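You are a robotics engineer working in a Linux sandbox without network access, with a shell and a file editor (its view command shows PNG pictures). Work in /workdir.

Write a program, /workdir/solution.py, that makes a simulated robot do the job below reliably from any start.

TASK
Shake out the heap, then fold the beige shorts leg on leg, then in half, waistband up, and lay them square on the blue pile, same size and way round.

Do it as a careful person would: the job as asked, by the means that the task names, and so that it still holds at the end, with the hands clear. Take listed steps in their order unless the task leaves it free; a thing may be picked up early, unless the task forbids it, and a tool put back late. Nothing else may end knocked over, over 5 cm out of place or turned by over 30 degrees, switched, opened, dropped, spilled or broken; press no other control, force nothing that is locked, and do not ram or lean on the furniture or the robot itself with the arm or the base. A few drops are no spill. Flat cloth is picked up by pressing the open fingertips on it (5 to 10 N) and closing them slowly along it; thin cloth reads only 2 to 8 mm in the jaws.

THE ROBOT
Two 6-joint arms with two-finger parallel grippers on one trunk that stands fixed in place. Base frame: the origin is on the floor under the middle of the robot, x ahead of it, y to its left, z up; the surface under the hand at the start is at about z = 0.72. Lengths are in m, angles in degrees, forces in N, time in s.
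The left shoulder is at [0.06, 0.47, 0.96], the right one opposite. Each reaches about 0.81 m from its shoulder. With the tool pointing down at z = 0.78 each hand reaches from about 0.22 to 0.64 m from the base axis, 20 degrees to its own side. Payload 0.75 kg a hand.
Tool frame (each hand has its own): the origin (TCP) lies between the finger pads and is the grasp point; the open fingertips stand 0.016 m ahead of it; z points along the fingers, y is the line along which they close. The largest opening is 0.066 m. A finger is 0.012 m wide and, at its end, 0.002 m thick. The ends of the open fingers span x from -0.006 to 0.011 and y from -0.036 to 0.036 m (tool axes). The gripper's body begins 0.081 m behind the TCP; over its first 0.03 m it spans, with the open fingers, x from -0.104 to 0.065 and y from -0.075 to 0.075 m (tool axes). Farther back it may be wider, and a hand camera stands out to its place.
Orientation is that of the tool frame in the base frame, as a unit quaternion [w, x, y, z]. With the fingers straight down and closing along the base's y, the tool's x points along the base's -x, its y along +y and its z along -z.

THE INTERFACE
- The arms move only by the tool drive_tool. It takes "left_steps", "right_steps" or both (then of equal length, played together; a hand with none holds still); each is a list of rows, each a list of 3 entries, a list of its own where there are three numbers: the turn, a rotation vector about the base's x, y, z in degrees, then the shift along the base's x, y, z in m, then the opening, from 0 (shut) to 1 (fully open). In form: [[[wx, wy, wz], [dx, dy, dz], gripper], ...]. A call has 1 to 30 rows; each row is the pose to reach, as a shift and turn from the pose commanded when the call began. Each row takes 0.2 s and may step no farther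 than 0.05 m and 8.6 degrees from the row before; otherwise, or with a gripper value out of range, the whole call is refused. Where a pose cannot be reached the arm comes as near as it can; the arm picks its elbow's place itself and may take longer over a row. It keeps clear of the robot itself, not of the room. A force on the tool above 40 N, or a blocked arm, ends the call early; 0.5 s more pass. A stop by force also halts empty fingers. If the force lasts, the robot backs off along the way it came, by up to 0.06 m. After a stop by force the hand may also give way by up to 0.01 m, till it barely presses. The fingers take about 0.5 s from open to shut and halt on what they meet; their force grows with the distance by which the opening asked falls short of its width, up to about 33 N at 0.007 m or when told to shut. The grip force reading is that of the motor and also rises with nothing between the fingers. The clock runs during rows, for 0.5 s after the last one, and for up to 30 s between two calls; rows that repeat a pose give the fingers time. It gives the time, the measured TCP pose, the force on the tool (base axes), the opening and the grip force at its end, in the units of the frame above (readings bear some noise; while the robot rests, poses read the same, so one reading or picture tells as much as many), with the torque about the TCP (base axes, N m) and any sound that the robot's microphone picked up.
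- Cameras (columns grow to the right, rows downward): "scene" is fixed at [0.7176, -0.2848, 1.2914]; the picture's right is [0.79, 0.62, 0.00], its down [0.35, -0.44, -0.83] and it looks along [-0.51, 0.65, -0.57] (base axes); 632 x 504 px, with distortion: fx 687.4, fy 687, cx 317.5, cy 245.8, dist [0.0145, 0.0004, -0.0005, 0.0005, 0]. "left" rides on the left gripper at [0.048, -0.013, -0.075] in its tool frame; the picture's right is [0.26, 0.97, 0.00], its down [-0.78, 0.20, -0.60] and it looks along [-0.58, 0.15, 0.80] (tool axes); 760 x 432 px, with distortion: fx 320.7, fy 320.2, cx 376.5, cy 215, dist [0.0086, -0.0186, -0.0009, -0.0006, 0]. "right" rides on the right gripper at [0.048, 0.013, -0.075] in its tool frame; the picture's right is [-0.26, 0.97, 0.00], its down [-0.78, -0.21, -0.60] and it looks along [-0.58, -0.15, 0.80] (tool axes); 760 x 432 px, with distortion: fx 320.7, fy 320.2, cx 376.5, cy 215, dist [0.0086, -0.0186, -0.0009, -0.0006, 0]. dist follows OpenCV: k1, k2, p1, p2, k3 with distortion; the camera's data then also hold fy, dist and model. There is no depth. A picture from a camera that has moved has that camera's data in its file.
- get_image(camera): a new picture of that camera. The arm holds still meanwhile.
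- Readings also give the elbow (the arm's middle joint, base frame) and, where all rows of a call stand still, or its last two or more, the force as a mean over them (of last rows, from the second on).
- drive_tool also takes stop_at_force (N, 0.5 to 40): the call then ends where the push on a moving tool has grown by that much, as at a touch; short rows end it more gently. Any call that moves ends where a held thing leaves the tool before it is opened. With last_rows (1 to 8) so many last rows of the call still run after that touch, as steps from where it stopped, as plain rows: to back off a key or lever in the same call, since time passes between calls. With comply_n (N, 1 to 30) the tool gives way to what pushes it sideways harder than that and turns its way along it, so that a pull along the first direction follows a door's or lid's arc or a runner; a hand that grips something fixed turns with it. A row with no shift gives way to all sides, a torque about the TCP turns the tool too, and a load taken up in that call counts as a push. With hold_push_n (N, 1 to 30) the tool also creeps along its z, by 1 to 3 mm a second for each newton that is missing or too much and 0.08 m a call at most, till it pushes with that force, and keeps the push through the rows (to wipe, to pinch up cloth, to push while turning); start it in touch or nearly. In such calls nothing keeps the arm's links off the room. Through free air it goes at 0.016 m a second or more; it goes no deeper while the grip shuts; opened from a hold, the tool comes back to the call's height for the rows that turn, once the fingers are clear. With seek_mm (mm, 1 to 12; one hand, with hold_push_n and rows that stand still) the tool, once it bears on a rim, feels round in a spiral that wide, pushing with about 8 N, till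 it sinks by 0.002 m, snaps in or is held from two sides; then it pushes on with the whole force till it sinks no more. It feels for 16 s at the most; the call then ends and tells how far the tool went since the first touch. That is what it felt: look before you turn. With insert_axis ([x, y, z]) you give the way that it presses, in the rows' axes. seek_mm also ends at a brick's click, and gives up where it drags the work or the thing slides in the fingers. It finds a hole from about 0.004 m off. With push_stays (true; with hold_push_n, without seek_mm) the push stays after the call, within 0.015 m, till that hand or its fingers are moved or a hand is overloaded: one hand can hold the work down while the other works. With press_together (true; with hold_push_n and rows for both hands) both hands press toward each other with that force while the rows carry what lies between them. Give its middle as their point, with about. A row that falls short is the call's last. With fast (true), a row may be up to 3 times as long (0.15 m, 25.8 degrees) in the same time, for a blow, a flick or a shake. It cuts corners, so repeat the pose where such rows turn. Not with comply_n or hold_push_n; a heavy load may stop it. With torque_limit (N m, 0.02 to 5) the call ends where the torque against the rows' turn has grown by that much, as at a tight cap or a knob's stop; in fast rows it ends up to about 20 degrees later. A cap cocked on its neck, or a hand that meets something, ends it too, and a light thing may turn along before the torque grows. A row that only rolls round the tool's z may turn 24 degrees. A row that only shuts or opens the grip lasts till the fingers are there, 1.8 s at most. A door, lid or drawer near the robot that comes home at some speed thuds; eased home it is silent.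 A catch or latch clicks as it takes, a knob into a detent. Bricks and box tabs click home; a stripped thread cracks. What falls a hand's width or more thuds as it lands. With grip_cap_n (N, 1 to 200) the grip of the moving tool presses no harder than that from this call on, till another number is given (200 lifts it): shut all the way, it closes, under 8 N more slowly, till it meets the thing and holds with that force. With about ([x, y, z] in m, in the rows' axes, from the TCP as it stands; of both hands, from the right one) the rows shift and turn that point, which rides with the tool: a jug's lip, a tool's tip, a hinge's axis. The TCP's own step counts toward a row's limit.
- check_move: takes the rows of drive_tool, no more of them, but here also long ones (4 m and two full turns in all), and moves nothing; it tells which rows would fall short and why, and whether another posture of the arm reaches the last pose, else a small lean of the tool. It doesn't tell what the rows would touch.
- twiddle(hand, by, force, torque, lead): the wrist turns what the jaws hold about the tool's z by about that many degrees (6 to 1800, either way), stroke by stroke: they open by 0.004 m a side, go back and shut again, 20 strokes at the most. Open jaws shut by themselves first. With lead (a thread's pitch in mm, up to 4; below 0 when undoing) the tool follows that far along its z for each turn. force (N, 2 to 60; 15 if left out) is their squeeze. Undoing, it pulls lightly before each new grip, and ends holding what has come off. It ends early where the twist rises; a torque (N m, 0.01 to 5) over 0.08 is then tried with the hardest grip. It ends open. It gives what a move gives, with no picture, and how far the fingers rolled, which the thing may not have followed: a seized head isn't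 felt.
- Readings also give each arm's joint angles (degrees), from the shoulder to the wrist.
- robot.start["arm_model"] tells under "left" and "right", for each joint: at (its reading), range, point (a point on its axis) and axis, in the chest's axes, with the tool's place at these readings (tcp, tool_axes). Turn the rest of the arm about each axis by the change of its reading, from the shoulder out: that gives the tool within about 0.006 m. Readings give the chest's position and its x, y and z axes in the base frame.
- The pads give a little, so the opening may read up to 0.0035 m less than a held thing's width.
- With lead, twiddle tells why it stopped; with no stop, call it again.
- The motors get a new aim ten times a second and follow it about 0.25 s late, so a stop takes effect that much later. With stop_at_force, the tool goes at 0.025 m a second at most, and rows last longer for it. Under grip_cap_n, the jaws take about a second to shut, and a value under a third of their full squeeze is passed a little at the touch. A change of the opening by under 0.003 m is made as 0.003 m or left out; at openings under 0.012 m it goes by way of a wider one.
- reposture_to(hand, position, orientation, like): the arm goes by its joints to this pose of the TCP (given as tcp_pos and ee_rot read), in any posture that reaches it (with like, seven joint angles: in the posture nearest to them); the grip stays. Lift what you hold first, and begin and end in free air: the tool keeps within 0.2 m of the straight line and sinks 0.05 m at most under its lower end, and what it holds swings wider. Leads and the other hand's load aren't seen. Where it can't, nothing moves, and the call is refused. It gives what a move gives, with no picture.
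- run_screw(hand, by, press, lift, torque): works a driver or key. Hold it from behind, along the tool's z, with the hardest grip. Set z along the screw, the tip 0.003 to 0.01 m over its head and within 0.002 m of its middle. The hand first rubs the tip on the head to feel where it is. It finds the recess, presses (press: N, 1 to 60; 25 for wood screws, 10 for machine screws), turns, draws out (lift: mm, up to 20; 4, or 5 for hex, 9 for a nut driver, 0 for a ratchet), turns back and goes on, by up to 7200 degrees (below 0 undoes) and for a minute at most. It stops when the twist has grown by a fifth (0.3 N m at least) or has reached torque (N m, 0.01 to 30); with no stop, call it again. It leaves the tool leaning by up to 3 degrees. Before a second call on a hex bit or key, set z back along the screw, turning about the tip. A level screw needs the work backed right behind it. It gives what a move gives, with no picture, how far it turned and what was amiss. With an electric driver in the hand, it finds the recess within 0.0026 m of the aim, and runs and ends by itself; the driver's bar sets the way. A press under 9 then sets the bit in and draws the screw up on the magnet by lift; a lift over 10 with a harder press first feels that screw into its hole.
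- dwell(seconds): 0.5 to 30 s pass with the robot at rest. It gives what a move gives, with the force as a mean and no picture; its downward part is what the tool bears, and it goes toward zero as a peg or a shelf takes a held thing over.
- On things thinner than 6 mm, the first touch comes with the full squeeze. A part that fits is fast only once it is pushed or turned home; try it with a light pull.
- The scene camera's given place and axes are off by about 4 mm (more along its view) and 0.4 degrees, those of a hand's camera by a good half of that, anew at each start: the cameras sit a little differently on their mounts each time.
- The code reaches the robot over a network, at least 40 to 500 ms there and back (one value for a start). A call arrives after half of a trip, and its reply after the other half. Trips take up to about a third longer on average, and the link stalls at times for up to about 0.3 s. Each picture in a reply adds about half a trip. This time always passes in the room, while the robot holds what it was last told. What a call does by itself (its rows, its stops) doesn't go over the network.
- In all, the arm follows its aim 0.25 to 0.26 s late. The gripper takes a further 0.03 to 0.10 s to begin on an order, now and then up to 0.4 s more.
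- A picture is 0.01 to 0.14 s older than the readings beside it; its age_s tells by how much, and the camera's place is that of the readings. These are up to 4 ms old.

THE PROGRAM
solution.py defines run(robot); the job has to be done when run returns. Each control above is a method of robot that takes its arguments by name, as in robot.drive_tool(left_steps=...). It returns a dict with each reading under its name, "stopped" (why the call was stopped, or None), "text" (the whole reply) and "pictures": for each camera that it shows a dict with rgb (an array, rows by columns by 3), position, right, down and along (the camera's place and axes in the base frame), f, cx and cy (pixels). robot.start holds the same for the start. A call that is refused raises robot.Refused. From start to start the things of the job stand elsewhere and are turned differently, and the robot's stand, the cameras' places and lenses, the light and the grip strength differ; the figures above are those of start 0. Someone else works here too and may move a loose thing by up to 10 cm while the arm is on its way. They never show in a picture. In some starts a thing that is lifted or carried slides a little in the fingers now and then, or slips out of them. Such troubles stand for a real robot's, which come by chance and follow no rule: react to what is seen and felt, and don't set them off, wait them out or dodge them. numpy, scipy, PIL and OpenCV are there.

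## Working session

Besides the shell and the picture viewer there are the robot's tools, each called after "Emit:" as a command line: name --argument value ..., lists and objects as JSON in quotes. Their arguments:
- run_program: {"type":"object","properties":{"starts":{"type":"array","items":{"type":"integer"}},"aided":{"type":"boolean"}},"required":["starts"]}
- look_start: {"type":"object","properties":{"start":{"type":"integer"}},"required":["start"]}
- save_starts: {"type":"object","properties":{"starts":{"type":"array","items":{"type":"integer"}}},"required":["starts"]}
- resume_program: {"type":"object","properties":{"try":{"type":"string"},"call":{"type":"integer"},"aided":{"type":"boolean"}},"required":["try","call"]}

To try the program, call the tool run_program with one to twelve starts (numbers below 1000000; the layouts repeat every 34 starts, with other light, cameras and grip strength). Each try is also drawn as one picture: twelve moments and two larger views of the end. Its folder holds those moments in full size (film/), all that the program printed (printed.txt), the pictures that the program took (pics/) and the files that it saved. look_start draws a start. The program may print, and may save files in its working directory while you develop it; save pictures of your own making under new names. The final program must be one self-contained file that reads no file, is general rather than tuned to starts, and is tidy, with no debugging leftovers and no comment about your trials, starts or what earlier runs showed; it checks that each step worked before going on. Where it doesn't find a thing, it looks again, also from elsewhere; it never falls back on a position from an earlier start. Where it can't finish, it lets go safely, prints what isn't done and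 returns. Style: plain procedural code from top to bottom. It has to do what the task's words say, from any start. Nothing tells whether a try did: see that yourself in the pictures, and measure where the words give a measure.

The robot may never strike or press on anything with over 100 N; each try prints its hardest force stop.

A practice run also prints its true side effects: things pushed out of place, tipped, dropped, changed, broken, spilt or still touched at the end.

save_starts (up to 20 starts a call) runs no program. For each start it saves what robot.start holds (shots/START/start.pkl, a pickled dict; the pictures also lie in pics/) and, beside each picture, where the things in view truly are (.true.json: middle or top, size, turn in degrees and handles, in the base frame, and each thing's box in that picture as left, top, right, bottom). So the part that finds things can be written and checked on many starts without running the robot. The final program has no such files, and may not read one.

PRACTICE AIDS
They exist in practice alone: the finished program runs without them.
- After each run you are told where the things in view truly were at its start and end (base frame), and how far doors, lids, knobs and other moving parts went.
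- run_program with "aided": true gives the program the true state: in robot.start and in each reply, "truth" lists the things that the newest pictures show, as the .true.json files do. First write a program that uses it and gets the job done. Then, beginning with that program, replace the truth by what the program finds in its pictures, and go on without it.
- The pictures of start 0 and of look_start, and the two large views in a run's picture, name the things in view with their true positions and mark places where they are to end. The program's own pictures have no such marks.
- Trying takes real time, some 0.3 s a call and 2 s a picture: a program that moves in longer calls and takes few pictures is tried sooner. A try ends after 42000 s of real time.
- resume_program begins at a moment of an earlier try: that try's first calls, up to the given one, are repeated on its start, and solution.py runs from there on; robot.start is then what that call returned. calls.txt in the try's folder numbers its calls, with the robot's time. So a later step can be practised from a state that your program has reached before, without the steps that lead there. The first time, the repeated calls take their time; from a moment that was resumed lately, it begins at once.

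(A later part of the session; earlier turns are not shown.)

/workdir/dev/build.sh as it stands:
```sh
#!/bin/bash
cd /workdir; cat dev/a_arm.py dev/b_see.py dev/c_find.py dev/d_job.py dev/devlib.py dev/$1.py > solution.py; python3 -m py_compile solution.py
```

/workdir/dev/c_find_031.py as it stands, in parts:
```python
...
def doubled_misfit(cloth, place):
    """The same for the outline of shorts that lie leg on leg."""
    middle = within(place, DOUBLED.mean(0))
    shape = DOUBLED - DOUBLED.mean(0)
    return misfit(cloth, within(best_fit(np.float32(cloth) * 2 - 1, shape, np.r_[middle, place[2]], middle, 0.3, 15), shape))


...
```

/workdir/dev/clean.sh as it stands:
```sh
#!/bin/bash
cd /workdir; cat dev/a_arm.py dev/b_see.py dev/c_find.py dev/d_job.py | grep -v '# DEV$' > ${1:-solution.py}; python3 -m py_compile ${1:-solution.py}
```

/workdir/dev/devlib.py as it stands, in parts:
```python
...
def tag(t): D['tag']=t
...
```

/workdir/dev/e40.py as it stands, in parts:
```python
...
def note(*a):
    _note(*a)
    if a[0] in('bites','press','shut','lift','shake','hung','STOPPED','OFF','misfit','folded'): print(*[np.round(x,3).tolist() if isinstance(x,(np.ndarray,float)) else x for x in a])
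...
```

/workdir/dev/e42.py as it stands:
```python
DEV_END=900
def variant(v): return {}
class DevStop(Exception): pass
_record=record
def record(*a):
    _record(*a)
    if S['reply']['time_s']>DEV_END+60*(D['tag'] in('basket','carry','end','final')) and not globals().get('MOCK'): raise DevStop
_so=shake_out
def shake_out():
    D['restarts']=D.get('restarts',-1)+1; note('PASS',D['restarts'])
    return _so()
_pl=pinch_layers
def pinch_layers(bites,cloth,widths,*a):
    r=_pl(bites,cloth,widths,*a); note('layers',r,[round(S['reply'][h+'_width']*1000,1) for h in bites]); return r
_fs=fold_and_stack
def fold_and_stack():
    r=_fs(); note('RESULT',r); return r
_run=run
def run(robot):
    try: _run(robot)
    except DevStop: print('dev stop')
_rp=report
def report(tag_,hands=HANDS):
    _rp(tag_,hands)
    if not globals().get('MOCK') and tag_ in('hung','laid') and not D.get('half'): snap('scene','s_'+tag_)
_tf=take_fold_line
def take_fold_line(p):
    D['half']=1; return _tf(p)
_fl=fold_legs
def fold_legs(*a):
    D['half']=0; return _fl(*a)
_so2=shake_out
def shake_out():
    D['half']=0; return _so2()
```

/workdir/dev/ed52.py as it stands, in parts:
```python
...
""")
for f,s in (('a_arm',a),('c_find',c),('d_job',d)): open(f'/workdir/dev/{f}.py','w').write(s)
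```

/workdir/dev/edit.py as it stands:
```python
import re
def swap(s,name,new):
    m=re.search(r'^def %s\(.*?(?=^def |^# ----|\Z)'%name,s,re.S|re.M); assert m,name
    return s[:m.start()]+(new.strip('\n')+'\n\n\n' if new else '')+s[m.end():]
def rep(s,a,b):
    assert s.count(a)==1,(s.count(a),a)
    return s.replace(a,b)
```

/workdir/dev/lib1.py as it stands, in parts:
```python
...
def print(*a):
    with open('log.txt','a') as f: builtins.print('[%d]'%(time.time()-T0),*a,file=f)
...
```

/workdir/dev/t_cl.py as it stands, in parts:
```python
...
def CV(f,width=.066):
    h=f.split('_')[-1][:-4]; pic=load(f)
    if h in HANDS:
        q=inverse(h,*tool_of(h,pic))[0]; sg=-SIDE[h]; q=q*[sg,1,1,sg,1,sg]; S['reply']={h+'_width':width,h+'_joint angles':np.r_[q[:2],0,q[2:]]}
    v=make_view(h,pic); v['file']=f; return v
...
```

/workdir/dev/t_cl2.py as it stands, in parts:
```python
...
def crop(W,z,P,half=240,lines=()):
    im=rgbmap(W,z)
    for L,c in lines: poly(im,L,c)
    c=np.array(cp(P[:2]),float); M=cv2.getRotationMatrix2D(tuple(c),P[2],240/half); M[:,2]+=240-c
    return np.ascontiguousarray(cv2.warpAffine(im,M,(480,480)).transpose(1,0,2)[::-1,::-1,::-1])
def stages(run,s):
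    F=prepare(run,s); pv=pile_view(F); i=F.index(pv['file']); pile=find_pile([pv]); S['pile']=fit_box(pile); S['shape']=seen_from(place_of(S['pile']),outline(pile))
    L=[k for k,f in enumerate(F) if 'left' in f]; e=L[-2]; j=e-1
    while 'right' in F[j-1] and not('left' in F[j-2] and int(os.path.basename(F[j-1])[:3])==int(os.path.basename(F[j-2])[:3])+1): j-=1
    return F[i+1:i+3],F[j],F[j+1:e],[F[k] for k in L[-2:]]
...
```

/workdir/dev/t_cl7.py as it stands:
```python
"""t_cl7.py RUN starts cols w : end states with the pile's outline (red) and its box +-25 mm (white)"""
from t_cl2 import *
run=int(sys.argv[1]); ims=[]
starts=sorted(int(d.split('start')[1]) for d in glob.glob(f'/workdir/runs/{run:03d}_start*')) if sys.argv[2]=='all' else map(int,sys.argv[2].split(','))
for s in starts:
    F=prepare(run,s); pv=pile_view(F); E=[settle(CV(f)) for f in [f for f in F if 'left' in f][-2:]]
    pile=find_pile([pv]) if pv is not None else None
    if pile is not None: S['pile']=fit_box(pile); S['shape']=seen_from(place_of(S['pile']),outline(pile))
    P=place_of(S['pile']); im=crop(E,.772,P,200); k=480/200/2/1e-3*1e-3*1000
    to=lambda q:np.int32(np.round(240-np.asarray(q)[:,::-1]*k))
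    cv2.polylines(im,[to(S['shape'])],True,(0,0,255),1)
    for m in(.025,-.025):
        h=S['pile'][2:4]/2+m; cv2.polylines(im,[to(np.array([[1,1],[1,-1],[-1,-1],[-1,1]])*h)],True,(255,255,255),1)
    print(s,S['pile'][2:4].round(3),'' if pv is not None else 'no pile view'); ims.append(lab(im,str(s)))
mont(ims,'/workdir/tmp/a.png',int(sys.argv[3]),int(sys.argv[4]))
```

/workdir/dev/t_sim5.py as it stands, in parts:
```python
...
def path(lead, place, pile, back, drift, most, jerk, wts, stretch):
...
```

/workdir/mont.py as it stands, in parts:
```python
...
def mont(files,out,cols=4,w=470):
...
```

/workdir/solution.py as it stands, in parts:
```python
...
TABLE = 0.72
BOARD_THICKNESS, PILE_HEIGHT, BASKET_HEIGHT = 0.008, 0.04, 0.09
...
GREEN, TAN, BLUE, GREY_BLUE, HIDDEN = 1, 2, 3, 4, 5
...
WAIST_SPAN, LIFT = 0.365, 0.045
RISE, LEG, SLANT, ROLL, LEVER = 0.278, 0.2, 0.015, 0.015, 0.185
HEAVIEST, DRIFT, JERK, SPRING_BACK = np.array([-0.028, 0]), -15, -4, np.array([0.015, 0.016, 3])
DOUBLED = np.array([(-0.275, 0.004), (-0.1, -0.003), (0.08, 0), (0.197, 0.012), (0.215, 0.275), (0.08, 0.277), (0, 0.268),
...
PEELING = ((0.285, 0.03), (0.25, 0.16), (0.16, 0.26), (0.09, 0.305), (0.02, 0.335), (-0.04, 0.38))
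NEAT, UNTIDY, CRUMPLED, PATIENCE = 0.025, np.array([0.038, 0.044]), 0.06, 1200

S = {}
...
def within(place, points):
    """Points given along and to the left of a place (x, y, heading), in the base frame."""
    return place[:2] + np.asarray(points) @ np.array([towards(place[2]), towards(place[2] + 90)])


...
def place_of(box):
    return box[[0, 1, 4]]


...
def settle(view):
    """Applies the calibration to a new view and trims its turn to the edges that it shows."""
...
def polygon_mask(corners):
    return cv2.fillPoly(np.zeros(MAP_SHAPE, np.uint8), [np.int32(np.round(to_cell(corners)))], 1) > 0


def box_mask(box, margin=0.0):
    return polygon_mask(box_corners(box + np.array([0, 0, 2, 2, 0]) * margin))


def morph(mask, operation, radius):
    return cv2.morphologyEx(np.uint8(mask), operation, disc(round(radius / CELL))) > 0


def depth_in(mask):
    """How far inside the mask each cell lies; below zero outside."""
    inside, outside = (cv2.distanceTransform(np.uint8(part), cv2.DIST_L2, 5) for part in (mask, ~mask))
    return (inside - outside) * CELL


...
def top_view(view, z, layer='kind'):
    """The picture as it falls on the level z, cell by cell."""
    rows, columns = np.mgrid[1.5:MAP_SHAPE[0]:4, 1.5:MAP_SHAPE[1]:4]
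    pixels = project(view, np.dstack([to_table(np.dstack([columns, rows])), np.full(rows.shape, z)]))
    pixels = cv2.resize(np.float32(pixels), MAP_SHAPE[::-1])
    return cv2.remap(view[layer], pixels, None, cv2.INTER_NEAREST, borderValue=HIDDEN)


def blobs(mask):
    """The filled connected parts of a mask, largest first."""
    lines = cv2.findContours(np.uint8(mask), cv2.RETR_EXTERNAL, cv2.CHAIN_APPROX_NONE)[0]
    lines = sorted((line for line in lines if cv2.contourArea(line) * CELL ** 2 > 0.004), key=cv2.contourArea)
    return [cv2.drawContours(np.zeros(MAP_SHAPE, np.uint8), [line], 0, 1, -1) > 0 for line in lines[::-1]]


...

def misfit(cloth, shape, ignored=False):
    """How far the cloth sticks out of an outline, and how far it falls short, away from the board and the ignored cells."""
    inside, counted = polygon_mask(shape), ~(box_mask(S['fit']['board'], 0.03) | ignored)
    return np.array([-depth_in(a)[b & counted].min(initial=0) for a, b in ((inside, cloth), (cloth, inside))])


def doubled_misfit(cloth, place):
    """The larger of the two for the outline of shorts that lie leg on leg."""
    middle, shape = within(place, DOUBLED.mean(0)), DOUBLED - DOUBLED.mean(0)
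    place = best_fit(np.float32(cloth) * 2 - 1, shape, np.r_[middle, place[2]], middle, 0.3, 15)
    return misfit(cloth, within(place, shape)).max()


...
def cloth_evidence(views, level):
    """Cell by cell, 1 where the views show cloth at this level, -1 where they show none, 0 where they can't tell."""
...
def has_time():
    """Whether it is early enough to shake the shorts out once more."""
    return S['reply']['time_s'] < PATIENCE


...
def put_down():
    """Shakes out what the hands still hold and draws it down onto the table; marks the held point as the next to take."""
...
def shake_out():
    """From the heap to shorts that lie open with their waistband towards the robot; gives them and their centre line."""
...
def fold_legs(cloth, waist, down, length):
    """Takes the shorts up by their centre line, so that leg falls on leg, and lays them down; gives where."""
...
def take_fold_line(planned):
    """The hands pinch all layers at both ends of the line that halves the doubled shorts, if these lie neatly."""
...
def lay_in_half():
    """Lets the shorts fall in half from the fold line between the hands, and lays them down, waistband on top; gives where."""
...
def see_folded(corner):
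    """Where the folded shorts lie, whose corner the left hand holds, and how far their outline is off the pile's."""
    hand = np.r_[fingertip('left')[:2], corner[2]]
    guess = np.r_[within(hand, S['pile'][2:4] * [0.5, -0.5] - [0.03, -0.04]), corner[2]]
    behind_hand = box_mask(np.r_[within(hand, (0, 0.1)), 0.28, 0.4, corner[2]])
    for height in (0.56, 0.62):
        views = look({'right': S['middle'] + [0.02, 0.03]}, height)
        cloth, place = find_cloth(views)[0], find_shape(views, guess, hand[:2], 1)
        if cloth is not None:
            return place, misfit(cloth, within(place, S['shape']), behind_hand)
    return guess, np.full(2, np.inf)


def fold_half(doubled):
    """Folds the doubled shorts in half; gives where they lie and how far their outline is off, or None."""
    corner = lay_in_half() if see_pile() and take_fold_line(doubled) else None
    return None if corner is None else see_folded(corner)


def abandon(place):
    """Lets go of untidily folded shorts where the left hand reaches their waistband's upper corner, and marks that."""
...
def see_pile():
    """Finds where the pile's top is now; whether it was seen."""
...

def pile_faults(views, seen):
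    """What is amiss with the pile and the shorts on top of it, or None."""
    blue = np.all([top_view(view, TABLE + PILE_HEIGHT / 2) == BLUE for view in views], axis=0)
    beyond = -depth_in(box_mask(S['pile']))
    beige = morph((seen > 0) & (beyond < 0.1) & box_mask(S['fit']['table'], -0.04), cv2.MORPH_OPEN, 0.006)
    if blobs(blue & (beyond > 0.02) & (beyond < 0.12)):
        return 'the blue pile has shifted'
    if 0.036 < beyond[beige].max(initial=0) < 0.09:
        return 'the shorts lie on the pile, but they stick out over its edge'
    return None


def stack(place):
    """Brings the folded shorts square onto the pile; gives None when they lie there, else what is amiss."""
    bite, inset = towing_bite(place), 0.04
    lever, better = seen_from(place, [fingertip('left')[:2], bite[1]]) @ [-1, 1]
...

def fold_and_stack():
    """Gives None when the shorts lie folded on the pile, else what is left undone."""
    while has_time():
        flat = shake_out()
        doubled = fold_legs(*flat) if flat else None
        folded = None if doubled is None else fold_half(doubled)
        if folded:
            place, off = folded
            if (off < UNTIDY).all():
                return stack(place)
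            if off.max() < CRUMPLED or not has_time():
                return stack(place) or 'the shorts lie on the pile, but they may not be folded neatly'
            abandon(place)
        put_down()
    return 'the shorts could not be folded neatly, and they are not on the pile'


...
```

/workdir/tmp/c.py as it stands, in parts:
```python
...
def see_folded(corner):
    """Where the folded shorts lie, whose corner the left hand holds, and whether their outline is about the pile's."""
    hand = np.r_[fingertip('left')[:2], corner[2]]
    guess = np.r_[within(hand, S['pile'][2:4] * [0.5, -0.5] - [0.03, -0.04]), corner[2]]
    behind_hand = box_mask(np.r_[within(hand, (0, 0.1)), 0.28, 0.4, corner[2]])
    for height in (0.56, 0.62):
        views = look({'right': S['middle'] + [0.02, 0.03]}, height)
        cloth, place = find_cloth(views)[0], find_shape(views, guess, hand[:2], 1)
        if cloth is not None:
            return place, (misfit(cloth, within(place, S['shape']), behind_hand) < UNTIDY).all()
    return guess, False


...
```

```bash
cd /workdir/dev; cat > ed53.py <<'EOF'
from edit import *
a,c,d=(open(f'/workdir/dev/{f}_052.py').read() for f in ('a_arm','c_find','d_job'))
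a=rep(a,"np.array([0.015, 0.016, 3])","np.array([0.013, 0.015, 3])")
a=rep(a,"0.278, 0.2, 0.015, 0.015, 0.185","0.278, 0.2, 0.011, 0.015, 0.185")
a=rep(a,"NEAT, UNTIDY, CRUMPLED, PATIENCE = 0.025, np.array([0.038, 0.044]), 0.06, 1200","NEAT, UNTIDY, CRUMPLED, PATIENCE = 0.025, 0.035, 0.06, 1200")
c=swap(c,'misfit','''
def misfit(cloth, shape, ignored=False):
    """How far the cloth sticks out of an outline's hull or falls short of the outline, away from board and ignored cells."""
    inside, hull = polygon_mask(shape), polygon_mask(cv2.convexHull(np.float32(shape))[:, 0])
    counted = ~(box_mask(S['fit']['board'], 0.03) | ignored)
    return max(-depth_in(a)[b & counted].min(initial=0) for a, b in ((hull, cloth), (cloth, inside)))
''')
c=rep(c,'"""The larger of the two for the outline of shorts that lie leg on leg."""','"""The same for the outline of shorts that lie leg on leg."""')
c=rep(c,"return misfit(cloth, within(place, shape)).max()","return misfit(cloth, within(place, shape))")
d=rep(d,"""and how far their outline is off the pile's.\"\"\"
    tag('folded')""","""and whether their outline is about the pile's.\"\"\"
    tag('folded')""")
d=rep(d,"""            return place, misfit(cloth, within(place, S['shape']), behind_hand)
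    return guess, np.full(2, np.inf)""","""            return place, misfit(cloth, within(place, S['shape']), behind_hand) < CRUMPLED
    return guess, False""")
d=swap(d,'fold_half','''
def fold_half(doubled):
    """Folds the doubled shorts in half; gives where they lie, or None, and whether they are fit to be stacked."""
    corner = lay_in_half() if see_pile() and take_fold_line(doubled) else None
    return (None, False) if corner is None else see_folded(corner)
''')
d=swap(d,'fold_and_stack','''
def fold_and_stack():
    """Gives None when the shorts lie folded on the pile, else what is left undone."""
    while has_time():
        flat = shake_out()
        doubled = fold_legs(*flat) if flat else None
        place, neat = (None, False) if doubled is None else fold_half(doubled)
        if neat:
            return stack(place)
        if place is not None and not has_time():
            return stack(place) or 'the shorts lie on the pile, but they are not folded neatly'
        if place is not None:
            abandon(place)
        put_down()
    return 'the shorts could not be folded neatly, and they are not on the pile'
''')
d=swap(d,'pile_faults','''
def pile_faults(views, seen):
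    """What is amiss with the pile and the shorts on top of it, or None."""
    blue = np.all([top_view(view, TABLE + PILE_HEIGHT / 2) == BLUE for view in views], axis=0)
    beyond, depth = -depth_in(box_mask(S['pile'])), depth_in(polygon_mask(within(place_of(S['pile']), S['shape'])))
    beige = morph((seen > 0) & (beyond < 0.1) & box_mask(S['fit']['table'], -0.04), cv2.MORPH_OPEN, 0.006)
    note('faults', float(beyond[beige].max(initial=-1)))  # DEV
    if blobs(blue & (beyond > 0.02) & (beyond < 0.12)):
        return 'the blue pile has shifted'
    if UNTIDY < beyond[beige].max(initial=0) < 0.09:
        return 'the shorts lie on the pile, but they stick out over its edge'
    if depth[morph(seen < 0, cv2.MORPH_OPEN, 0.004)].max(initial=0) > UNTIDY:
        return 'the shorts lie on the pile, but they fall short of its edge'
    return None
''')
for f,s in (('a_arm',a),('c_find',c),('d_job',d)): open(f'/workdir/dev/{f}.py','w').write(s)
EOF
python3 ed53.py && ./build.sh e42 && cd /workdir && timeout 550 python3 dev/mock.py 181 2>&1 | tail -3; cd dev; python3 - <<'EOF'
import sys; sys.path.insert(0,'/workdir/dev'); sys.argv=['x']
from t_cl6 import *
for run,s in ((51,549),(51,546),(52,560),(52,561)):
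    D_,fo,T,E=stages(run,s); V_=[settle(CV(f)) for f in E]; print(s,pile_faults(V_,cloth_evidence(V_,.775)))
EOF
./clean.sh; cd ..; cp solution.py dev/clean_053.py; awk 'length>130{print FNR": "length}' solution.py
```

```text
    note('misfit', float(doubled_misfit(cloth, place)))  # DEV
                   ~~~~~^^^^^^^^^^^^^^^^^^^^^^^^^^^^^^
TypeError: only length-1 arrays can be converted to Python scalars
549 the shorts lie on the pile, but they fall short of its edge
546 None
560 None
561 None
```

```bash
cd /workdir/dev; grep -n 'misfit' mock.py e42.py devlib.py | cut -c1-250
```

```text
mock.py:61:    g['settle']=lambda v:v; g['find_shape']=lambda v,gs,p,k,lifted=0:gs; g['MOCK']=1; g['misfit']=lambda *a:np.array([0.01 if g['D'].get('restarts') or g['D']['tag']!='folded' or not os.environ.get('BAD') else 0.05,0.01]); g['waist_ends']=
```

```bash
cd /workdir/dev; python3 - <<'EOF'
s=open('mock.py').read()
a="np.array([0.01 if g['D'].get('restarts') or g['D']['tag']!='folded' or not os.environ.get('BAD') else 0.05,0.01])"
assert a in s
open('mock.py','w').write(s.replace(a,"(0.01 if g['D'].get('restarts') or g['D']['tag']!='folded' or not os.environ.get('BAD') else 0.07)"))
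EOF
./build.sh e42 && cd /workdir && timeout 250 python3 dev/mock.py 181 2>&1 | tail -3; BAD=1 timeout 280 python3 dev/mock.py 181 2>&1 | tail -3; dev/clean.sh; cmp solution.py dev/clean_053.py; grep -c DEV solution.py
```

```text
[4|246.5] RESULT the blue pile has shifted
Not done: the blue pile has shifted.
181 time 267 basket
[7|460.2] RESULT the blue pile has shifted
Not done: the blue pile has shifted.
181 time 480 basket
0
```

Emit:
run_program --starts '[568,569,570,571,572,573,574,575,576,577,578,584]'

```text
start 568: the program ran to its end; ended at 267 s after 137 calls; force stops 0; side effects: none; picture: runs/053_start568/film.png
truly, at the start (base frame, m): beige shorts middle [0.499, 0.081, 0.753], its own corners (two of the hem, then the upper outer ends) [[0.453, 0.091, 0.721], [0.462, -0.039, 0.721], [0.567, -0.037, 0.726], [0.592, 0.111, 0.722]], the middle of its top edge [0.519, 0.005, 0.721], 18% lying open; folded blue shorts middle [0.476, 0.476, 0.752], turned -88.0 degrees; pile board middle [0.48, 0.482, 0.724], turned -89.0 degrees; folded blue shorts middle [0.482, 0.483, 0.736], turned -90.0 degrees
truly, at the end (base frame, m): beige shorts middle [0.468, 0.503, 0.77], its own corners (two of the hem, then the upper outer ends) [[0.529, 0.337, 0.762], [0.557, 0.337, 0.764], [0.6, 0.458, 0.776], [0.599, 0.468, 0.786]], the middle of its top edge [0.613, 0.635, 0.764], 30% lying open; folded blue shorts middle [0.476, 0.477, 0.752], turned -88.0 degrees; pile board middle [0.48, 0.482, 0.724], turned -89.0 degrees

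start 569: the program ran to its end; ended at 259 s after 136 calls; force stops 0; side effects: none; picture: runs/053_start569/film.png
truly, at the start (base frame, m): beige shorts middle [0.461, 0.09, 0.753], its own corners (two of the hem, then the upper outer ends) [[0.507, 0.079, 0.721], [0.498, 0.209, 0.721], [0.393, 0.208, 0.726], [0.368, 0.059, 0.722]], the middle of its top edge [0.441, 0.165, 0.721], 18% lying open; folded blue shorts middle [0.391, 0.566, 0.752], turned -82.0 degrees
truly, at the end (base frame, m): beige shorts middle [0.382, 0.588, 0.771], its own corners (two of the hem, then the upper outer ends) [[0.456, 0.42, 0.773], [0.482, 0.484, 0.766], [0.542, 0.568, 0.768], [0.51, 0.552, 0.798]], the middle of its top edge [0.501, 0.733, 0.787], 30% lying open; folded blue shorts middle [0.39, 0.567, 0.752], turned -82.0 degrees; folded blue shorts middle [0.395, 0.573, 0.736], turned -85.0 degrees; pile board middle [0.394, 0.572, 0.724], turned -83.0 degrees

start 570: the program ran to its end; ended at 294 s after 148 calls; force stops 0; side effects: none; picture: runs/053_start570/film.png
truly, at the start (base frame, m): beige shorts middle [0.449, 0.031, 0.753], its own corners (two of the hem, then the upper outer ends) [[0.403, 0.041, 0.721], [0.412, -0.089, 0.721], [0.517, -0.087, 0.726], [0.542, 0.061, 0.722]], the middle of its top edge [0.469, -0.045, 0.721], 18% lying open; folded blue shorts middle [0.447, 0.475, 0.752], turned -111.0 degrees; work basket middle [0.585, -0.339, 0.765], turned -5.0 degrees; folded blue shorts middle [0.455, 0.479, 0.736], turned -114.0 degrees; pile board middle [0.453, 0.479, 0.724], turned -113.0 degrees
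truly, at the end (base frame, m): beige shorts middle [0.445, 0.508, 0.771], its own corners (two of the hem, then the upper outer ends) [[0.427, 0.331, 0.768], [0.459, 0.344, 0.764], [0.561, 0.408, 0.767], [0.552, 0.41, 0.793]], the middle of its top edge [0.623, 0.565, 0.79], 31% lying open; folded blue shorts middle [0.447, 0.476, 0.752], turned -111.0 degrees; folded blue shorts middle [0.455, 0.479, 0.736], turned -114.0 degrees; pile board middle [0.453, 0.479, 0.724], turned -113.0 degrees; work basket middle [0.583, -0.336, 0.765], turned -5.0 degrees

start 571: the program ran to its end; ended at 252 s after 135 calls; force stops 0; side effects: none; picture: runs/053_start571/film.png
truly, at the start (base frame, m): beige shorts middle [0.411, 0.039, 0.753], its own corners (two of the hem, then the upper outer ends) [[0.457, 0.029, 0.721], [0.448, 0.159, 0.721], [0.343, 0.157, 0.726], [0.318, 0.009, 0.722]], the middle of its top edge [0.391, 0.115, 0.721], 18% lying open; work basket middle [0.56, -0.316, 0.765], turned 7.0 degrees
truly, at the end (base frame, m): beige shorts middle [0.387, 0.558, 0.77], its own corners (two of the hem, then the upper outer ends) [[0.472, 0.396, 0.76], [0.501, 0.465, 0.77], [0.533, 0.514, 0.763], [0.525, 0.51, 0.789]], the middle of its top edge [0.521, 0.683, 0.785], 32% lying open; folded blue shorts middle [0.385, 0.53, 0.752], turned -91.0 degrees; folded blue shorts middle [0.391, 0.536, 0.736], turned -93.0 degrees; pile board middle [0.389, 0.535, 0.724], turned -92.0 degrees; work basket middle [0.561, -0.315, 0.765], turned 7.0 degrees

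start 572: the program ran to its end; ended at 311 s after 144 calls; force stops 0; side effects: none; picture: runs/053_start572/film.png
truly, at the start (base frame, m): beige shorts middle [0.449, 0.081, 0.753], its own corners (two of the hem, then the upper outer ends) [[0.403, 0.091, 0.721], [0.412, -0.039, 0.721], [0.517, -0.037, 0.726], [0.542, 0.111, 0.722]], the middle of its top edge [0.469, 0.005, 0.721], 18% lying open; folded blue shorts middle [0.43, 0.508, 0.752], turned -79.0 degrees; folded blue shorts middle [0.434, 0.516, 0.736], turned -82.0 degrees; pile board middle [0.433, 0.514, 0.724], turned -80.0 degrees; work basket middle [0.613, -0.261, 0.765], turned 26.0 degrees
truly, at the end (base frame, m): beige shorts middle [0.409, 0.526, 0.771], its own corners (two of the hem, then the upper outer ends) [[0.468, 0.347, 0.761], [0.489, 0.366, 0.773], [0.568, 0.51, 0.768], [0.555, 0.509, 0.792]], the middle of its top edge [0.538, 0.681, 0.77], 31% lying open; folded blue shorts middle [0.429, 0.509, 0.752], turned -79.0 degrees; folded blue shorts middle [0.434, 0.516, 0.736], turned -82.0 degrees; pile board middle [0.433, 0.515, 0.724], turned -80.0 degrees

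start 573: the program ran to its end; ended at 287 s after 151 calls; force stops 0; side effects: none; picture: runs/053_start573/film.png
truly, at the start (base frame, m): beige shorts middle [0.449, 0.181, 0.753], its own corners (two of the hem, then the upper outer ends) [[0.403, 0.191, 0.721], [0.412, 0.061, 0.721], [0.517, 0.063, 0.726], [0.542, 0.211, 0.722]], the middle of its top edge [0.469, 0.105, 0.721], 18% lying open; work basket middle [0.556, -0.197, 0.765], turned 5.0 degrees; folded blue shorts middle [0.457, 0.618, 0.752], turned -70.0 degrees; folded blue shorts middle [0.46, 0.626, 0.736], turned -73.0 degrees
truly, at the end (base frame, m): beige shorts middle [0.437, 0.635, 0.773], its own corners (two of the hem, then the upper outer ends) [[0.572, 0.515, 0.769], [0.564, 0.541, 0.777], [0.59, 0.655, 0.772], [0.581, 0.618, 0.785]], the middle of its top edge [0.527, 0.784, 0.791], 30% lying open; folded blue shorts middle [0.457, 0.619, 0.752], turned -70.0 degrees; folded blue shorts middle [0.46, 0.626, 0.736], turned -73.0 degrees; pile board middle [0.459, 0.625, 0.724], turned -71.0 degrees

start 574: the program ran to its end; ended at 334 s after 182 calls; force stops 0; side effects: none; picture: runs/053_start574/film.png
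truly, at the start (base frame, m): beige shorts middle [0.449, 0.081, 0.753], its own corners (two of the hem, then the upper outer ends) [[0.403, 0.091, 0.721], [0.412, -0.038, 0.721], [0.517, -0.037, 0.726], [0.542, 0.111, 0.722]], the middle of its top edge [0.469, 0.005, 0.721], 18% lying open; folded blue shorts middle [0.386, 0.465, 0.752], turned -100.0 degrees; pile board middle [0.391, 0.469, 0.724], turned -101.0 degrees; folded blue shorts middle [0.393, 0.47, 0.736], turned -103.0 degrees; work basket middle [0.616, -0.278, 0.765], turned 15.0 degrees
truly, at the end (base frame, m): beige shorts middle [0.387, 0.491, 0.773], its own corners (two of the hem, then the upper outer ends) [[0.402, 0.315, 0.761], [0.417, 0.307, 0.778], [0.531, 0.424, 0.768], [0.51, 0.448, 0.782]], the middle of its top edge [0.551, 0.585, 0.764], 31% lying open; folded blue shorts middle [0.386, 0.465, 0.752], turned -100.0 degrees; folded blue shorts middle [0.393, 0.47, 0.736], turned -103.0 degrees; pile board middle [0.391, 0.469, 0.724], turned -101.0 degrees

start 575: the program ran to its end; ended at 251 s after 136 calls; force stops 0; side effects: none; picture: runs/053_start575/film.png
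truly, at the start (base frame, m): beige shorts middle [0.461, 0.04, 0.753], its own corners (two of the hem, then the upper outer ends) [[0.507, 0.029, 0.721], [0.498, 0.159, 0.721], [0.393, 0.158, 0.726], [0.368, 0.009, 0.722]], the middle of its top edge [0.441, 0.115, 0.721], 18% lying open
truly, at the end (base frame, m): beige shorts middle [0.429, 0.57, 0.77], its own corners (two of the hem, then the upper outer ends) [[0.438, 0.404, 0.774], [0.479, 0.42, 0.764], [0.566, 0.485, 0.765], [0.554, 0.47, 0.78]], the middle of its top edge [0.604, 0.641, 0.792], 32% lying open; folded blue shorts middle [0.427, 0.541, 0.752], turned -106.0 degrees; folded blue shorts middle [0.434, 0.545, 0.736], turned -108.0 degrees; pile board middle [0.432, 0.544, 0.724], turned -107.0 degrees

start 576: the program ran to its end; ended at 245 s after 136 calls; force stops 0; side effects: none; picture: runs/053_start576/film.png
truly, at the start (base frame, m): beige shorts middle [0.461, 0.039, 0.753], its own corners (two of the hem, then the upper outer ends) [[0.507, 0.029, 0.721], [0.498, 0.159, 0.721], [0.393, 0.157, 0.726], [0.368, 0.009, 0.722]], the middle of its top edge [0.441, 0.115, 0.721], 18% lying open; folded blue shorts middle [0.401, 0.529, 0.752], turned -91.0 degrees
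truly, at the end (base frame, m): beige shorts middle [0.394, 0.546, 0.771], its own corners (two of the hem, then the upper outer ends) [[0.463, 0.401, 0.753], [0.475, 0.414, 0.767], [0.542, 0.488, 0.759], [0.527, 0.501, 0.789]], the middle of its top edge [0.539, 0.662, 0.754], 28% lying open; folded blue shorts middle [0.374, 0.544, 0.752], turned -85.0 degrees; folded blue shorts middle [0.407, 0.535, 0.736], turned -93.0 degrees; pile board middle [0.405, 0.534, 0.724], turned -92.0 degrees

start 577: the program ran to its end; ended at 282 s after 162 calls; force stops 0; side effects: none; picture: runs/053_start577/film.png
truly, at the start (base frame, m): beige shorts middle [0.449, 0.181, 0.753], its own corners (two of the hem, then the upper outer ends) [[0.403, 0.191, 0.721], [0.412, 0.062, 0.721], [0.517, 0.063, 0.726], [0.542, 0.211, 0.722]], the middle of its top edge [0.469, 0.105, 0.721], 18% lying open; folded blue shorts middle [0.429, 0.571, 0.752], turned -82.0 degrees; folded blue shorts middle [0.434, 0.578, 0.736], turned -85.0 degrees; pile board middle [0.432, 0.577, 0.724], turned -83.0 degrees; work basket middle [0.642, -0.185, 0.765], turned -13.0 degrees
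truly, at the end (base frame, m): beige shorts middle [0.429, 0.593, 0.773], its own corners (two of the hem, then the upper outer ends) [[0.488, 0.412, 0.751], [0.523, 0.447, 0.764], [0.589, 0.578, 0.766], [0.562, 0.57, 0.789]], the middle of its top edge [0.549, 0.747, 0.769], 32% lying open; folded blue shorts middle [0.429, 0.571, 0.752], turned -82.0 degrees; pile board middle [0.432, 0.577, 0.724], turned -83.0 degrees

start 578: the program ran to its end; ended at 245 s after 136 calls; force stops 0; side effects: none; picture: runs/053_start578/film.png
truly, at the start (base frame, m): beige shorts middle [0.449, 0.131, 0.753], its own corners (two of the hem, then the upper outer ends) [[0.403, 0.141, 0.721], [0.412, 0.011, 0.721], [0.517, 0.013, 0.726], [0.542, 0.161, 0.722]], the middle of its top edge [0.469, 0.055, 0.721], 18% lying open; work basket middle [0.552, -0.249, 0.765], turned -9.0 degrees; folded blue shorts middle [0.417, 0.54, 0.752], turned -75.0 degrees; folded blue shorts middle [0.42, 0.548, 0.736], turned -77.0 degrees; pile board middle [0.419, 0.547, 0.724], turned -76.0 degrees
truly, at the end (base frame, m): beige shorts middle [0.4, 0.562, 0.771], its own corners (two of the hem, then the upper outer ends) [[0.491, 0.399, 0.768], [0.528, 0.458, 0.769], [0.55, 0.552, 0.769], [0.554, 0.551, 0.783]], the middle of its top edge [0.509, 0.722, 0.774], 31% lying open; folded blue shorts middle [0.416, 0.541, 0.752], turned -74.0 degrees; folded blue shorts middle [0.42, 0.548, 0.736], turned -77.0 degrees; pile board middle [0.419, 0.547, 0.724], turned -76.0 degrees; work basket middle [0.552, -0.252, 0.765], turned -10.0 degrees

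start 584: the program ran to its end; ended at 259 s after 139 calls; force stops 0; side effects: none; picture: runs/053_start584/film.png
truly, at the start (base frame, m): beige shorts middle [0.411, 0.189, 0.753], its own corners (two of the hem, then the upper outer ends) [[0.457, 0.179, 0.721], [0.448, 0.309, 0.721], [0.343, 0.307, 0.726], [0.318, 0.159, 0.722]], the middle of its top edge [0.391, 0.265, 0.721], 18% lying open; folded blue shorts middle [0.401, 0.631, 0.752], turned -74.0 degrees; folded blue shorts middle [0.404, 0.638, 0.736], turned -76.0 degrees; pile board middle [0.403, 0.637, 0.724], turned -75.0 degrees; work basket middle [0.573, -0.131, 0.765], turned -9.0 degrees
truly, at the end (base frame, m): beige shorts middle [0.389, 0.652, 0.771], its own corners (two of the hem, then the upper outer ends) [[0.487, 0.508, 0.762], [0.514, 0.54, 0.77], [0.542, 0.65, 0.775], [0.527, 0.643, 0.804]], the middle of its top edge [0.503, 0.809, 0.775], 30% lying open; folded blue shorts middle [0.4, 0.631, 0.752], turned -74.0 degrees; folded blue shorts middle [0.404, 0.638, 0.736], turned -76.0 degrees; pile board middle [0.403, 0.637, 0.724], turned -75.0 degrees
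```

```bash
cd /workdir/dev; cat ../runs/053_*/printed.txt; python3 t_cl7.py 053 all 4 480 | tr '\n' ' '
```

```text
568 [0.28 0.31]  569 [0.28 0.31]  570 [0.28 0.31]  571 [0.28 0.31]  572 [0.28 0.31]  573 [0.28 0.31]  574 [0.28 0.31]  575 [0.28 0.31]  576 [0.28 0.31]  577 [0.28 0.31]  578 [0.28 0.31]  584 [0.28 0.31]  
```

View /workdir/tmp/a.png

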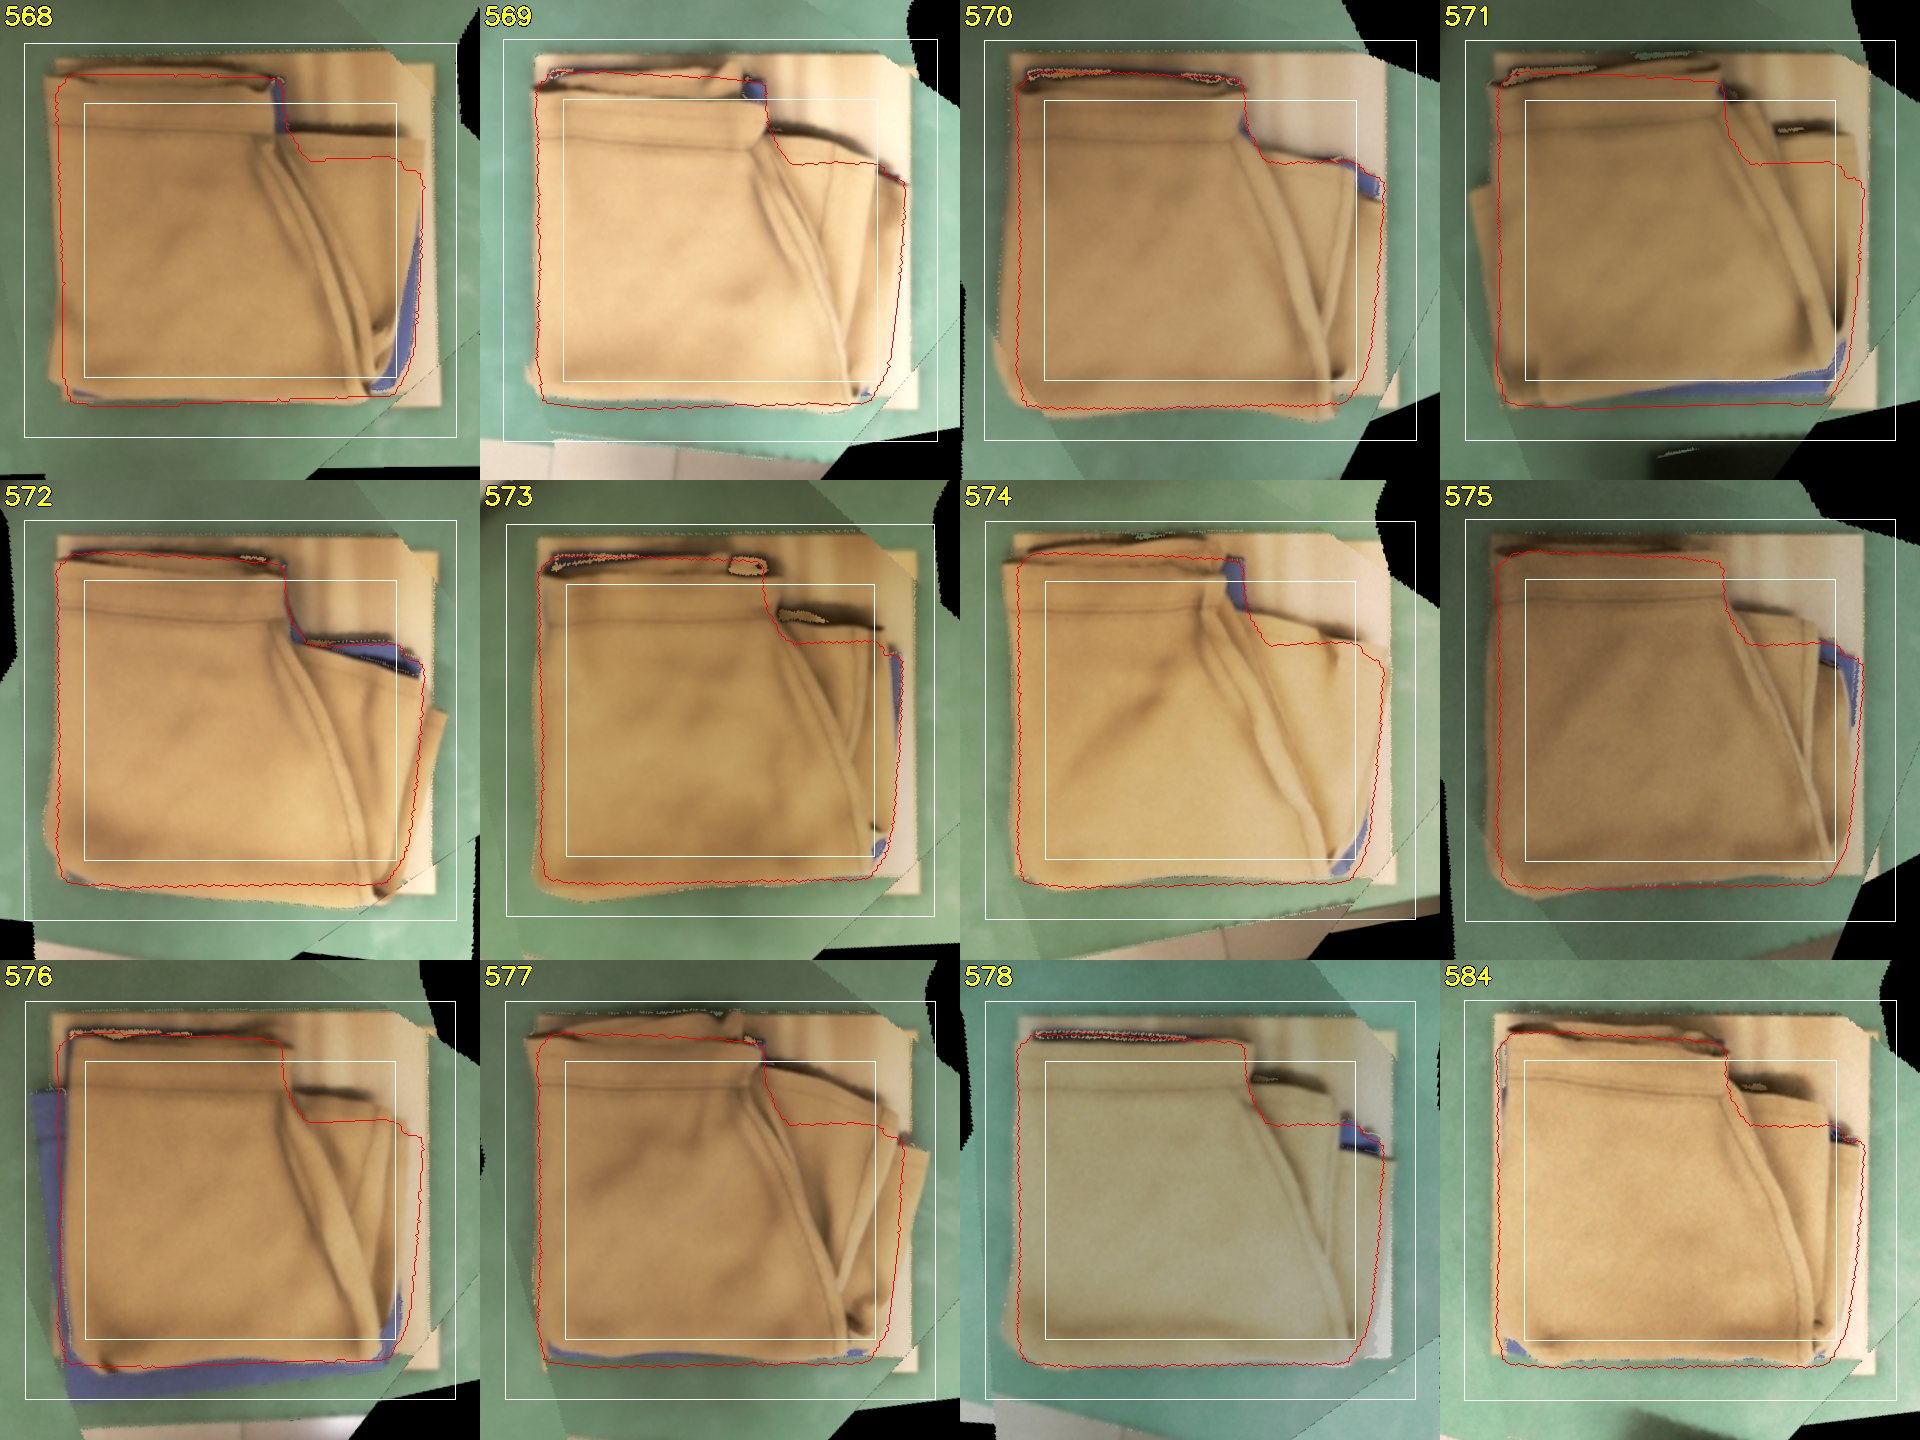

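```bash
cd /workdir/dev; cat > t_cl9.py <<'EOF'
"""t_cl9.py run:start,... w : folded view and every tow picture"""
from t_cl2 import *
ims=[]
for item in sys.argv[1].split(','):
    run,s=map(int,item.split(':')); D_,fo,T,E=stages(run,s); P=place_of(S['pile']); sh=(within(P,S['shape']),(255,0,0))
    T=([fo]+T+T[-1:]*3)[:8]
    for k,f in enumerate(T):
        if k!=1: ims.append(lab(crop([settle(CV(f))],.755,np.r_[within(P,(0,-.2+.025*k)),P[2]],300,[sh]),'%d/%d'%(s,k)))
mont(ims,'/workdir/tmp/a.png',7,int(sys.argv[2]))
EOF
python3 t_cl9.py 53:576,51:544,51:555,53:571,53:572,53:577 280
```

```text
(no output)
```

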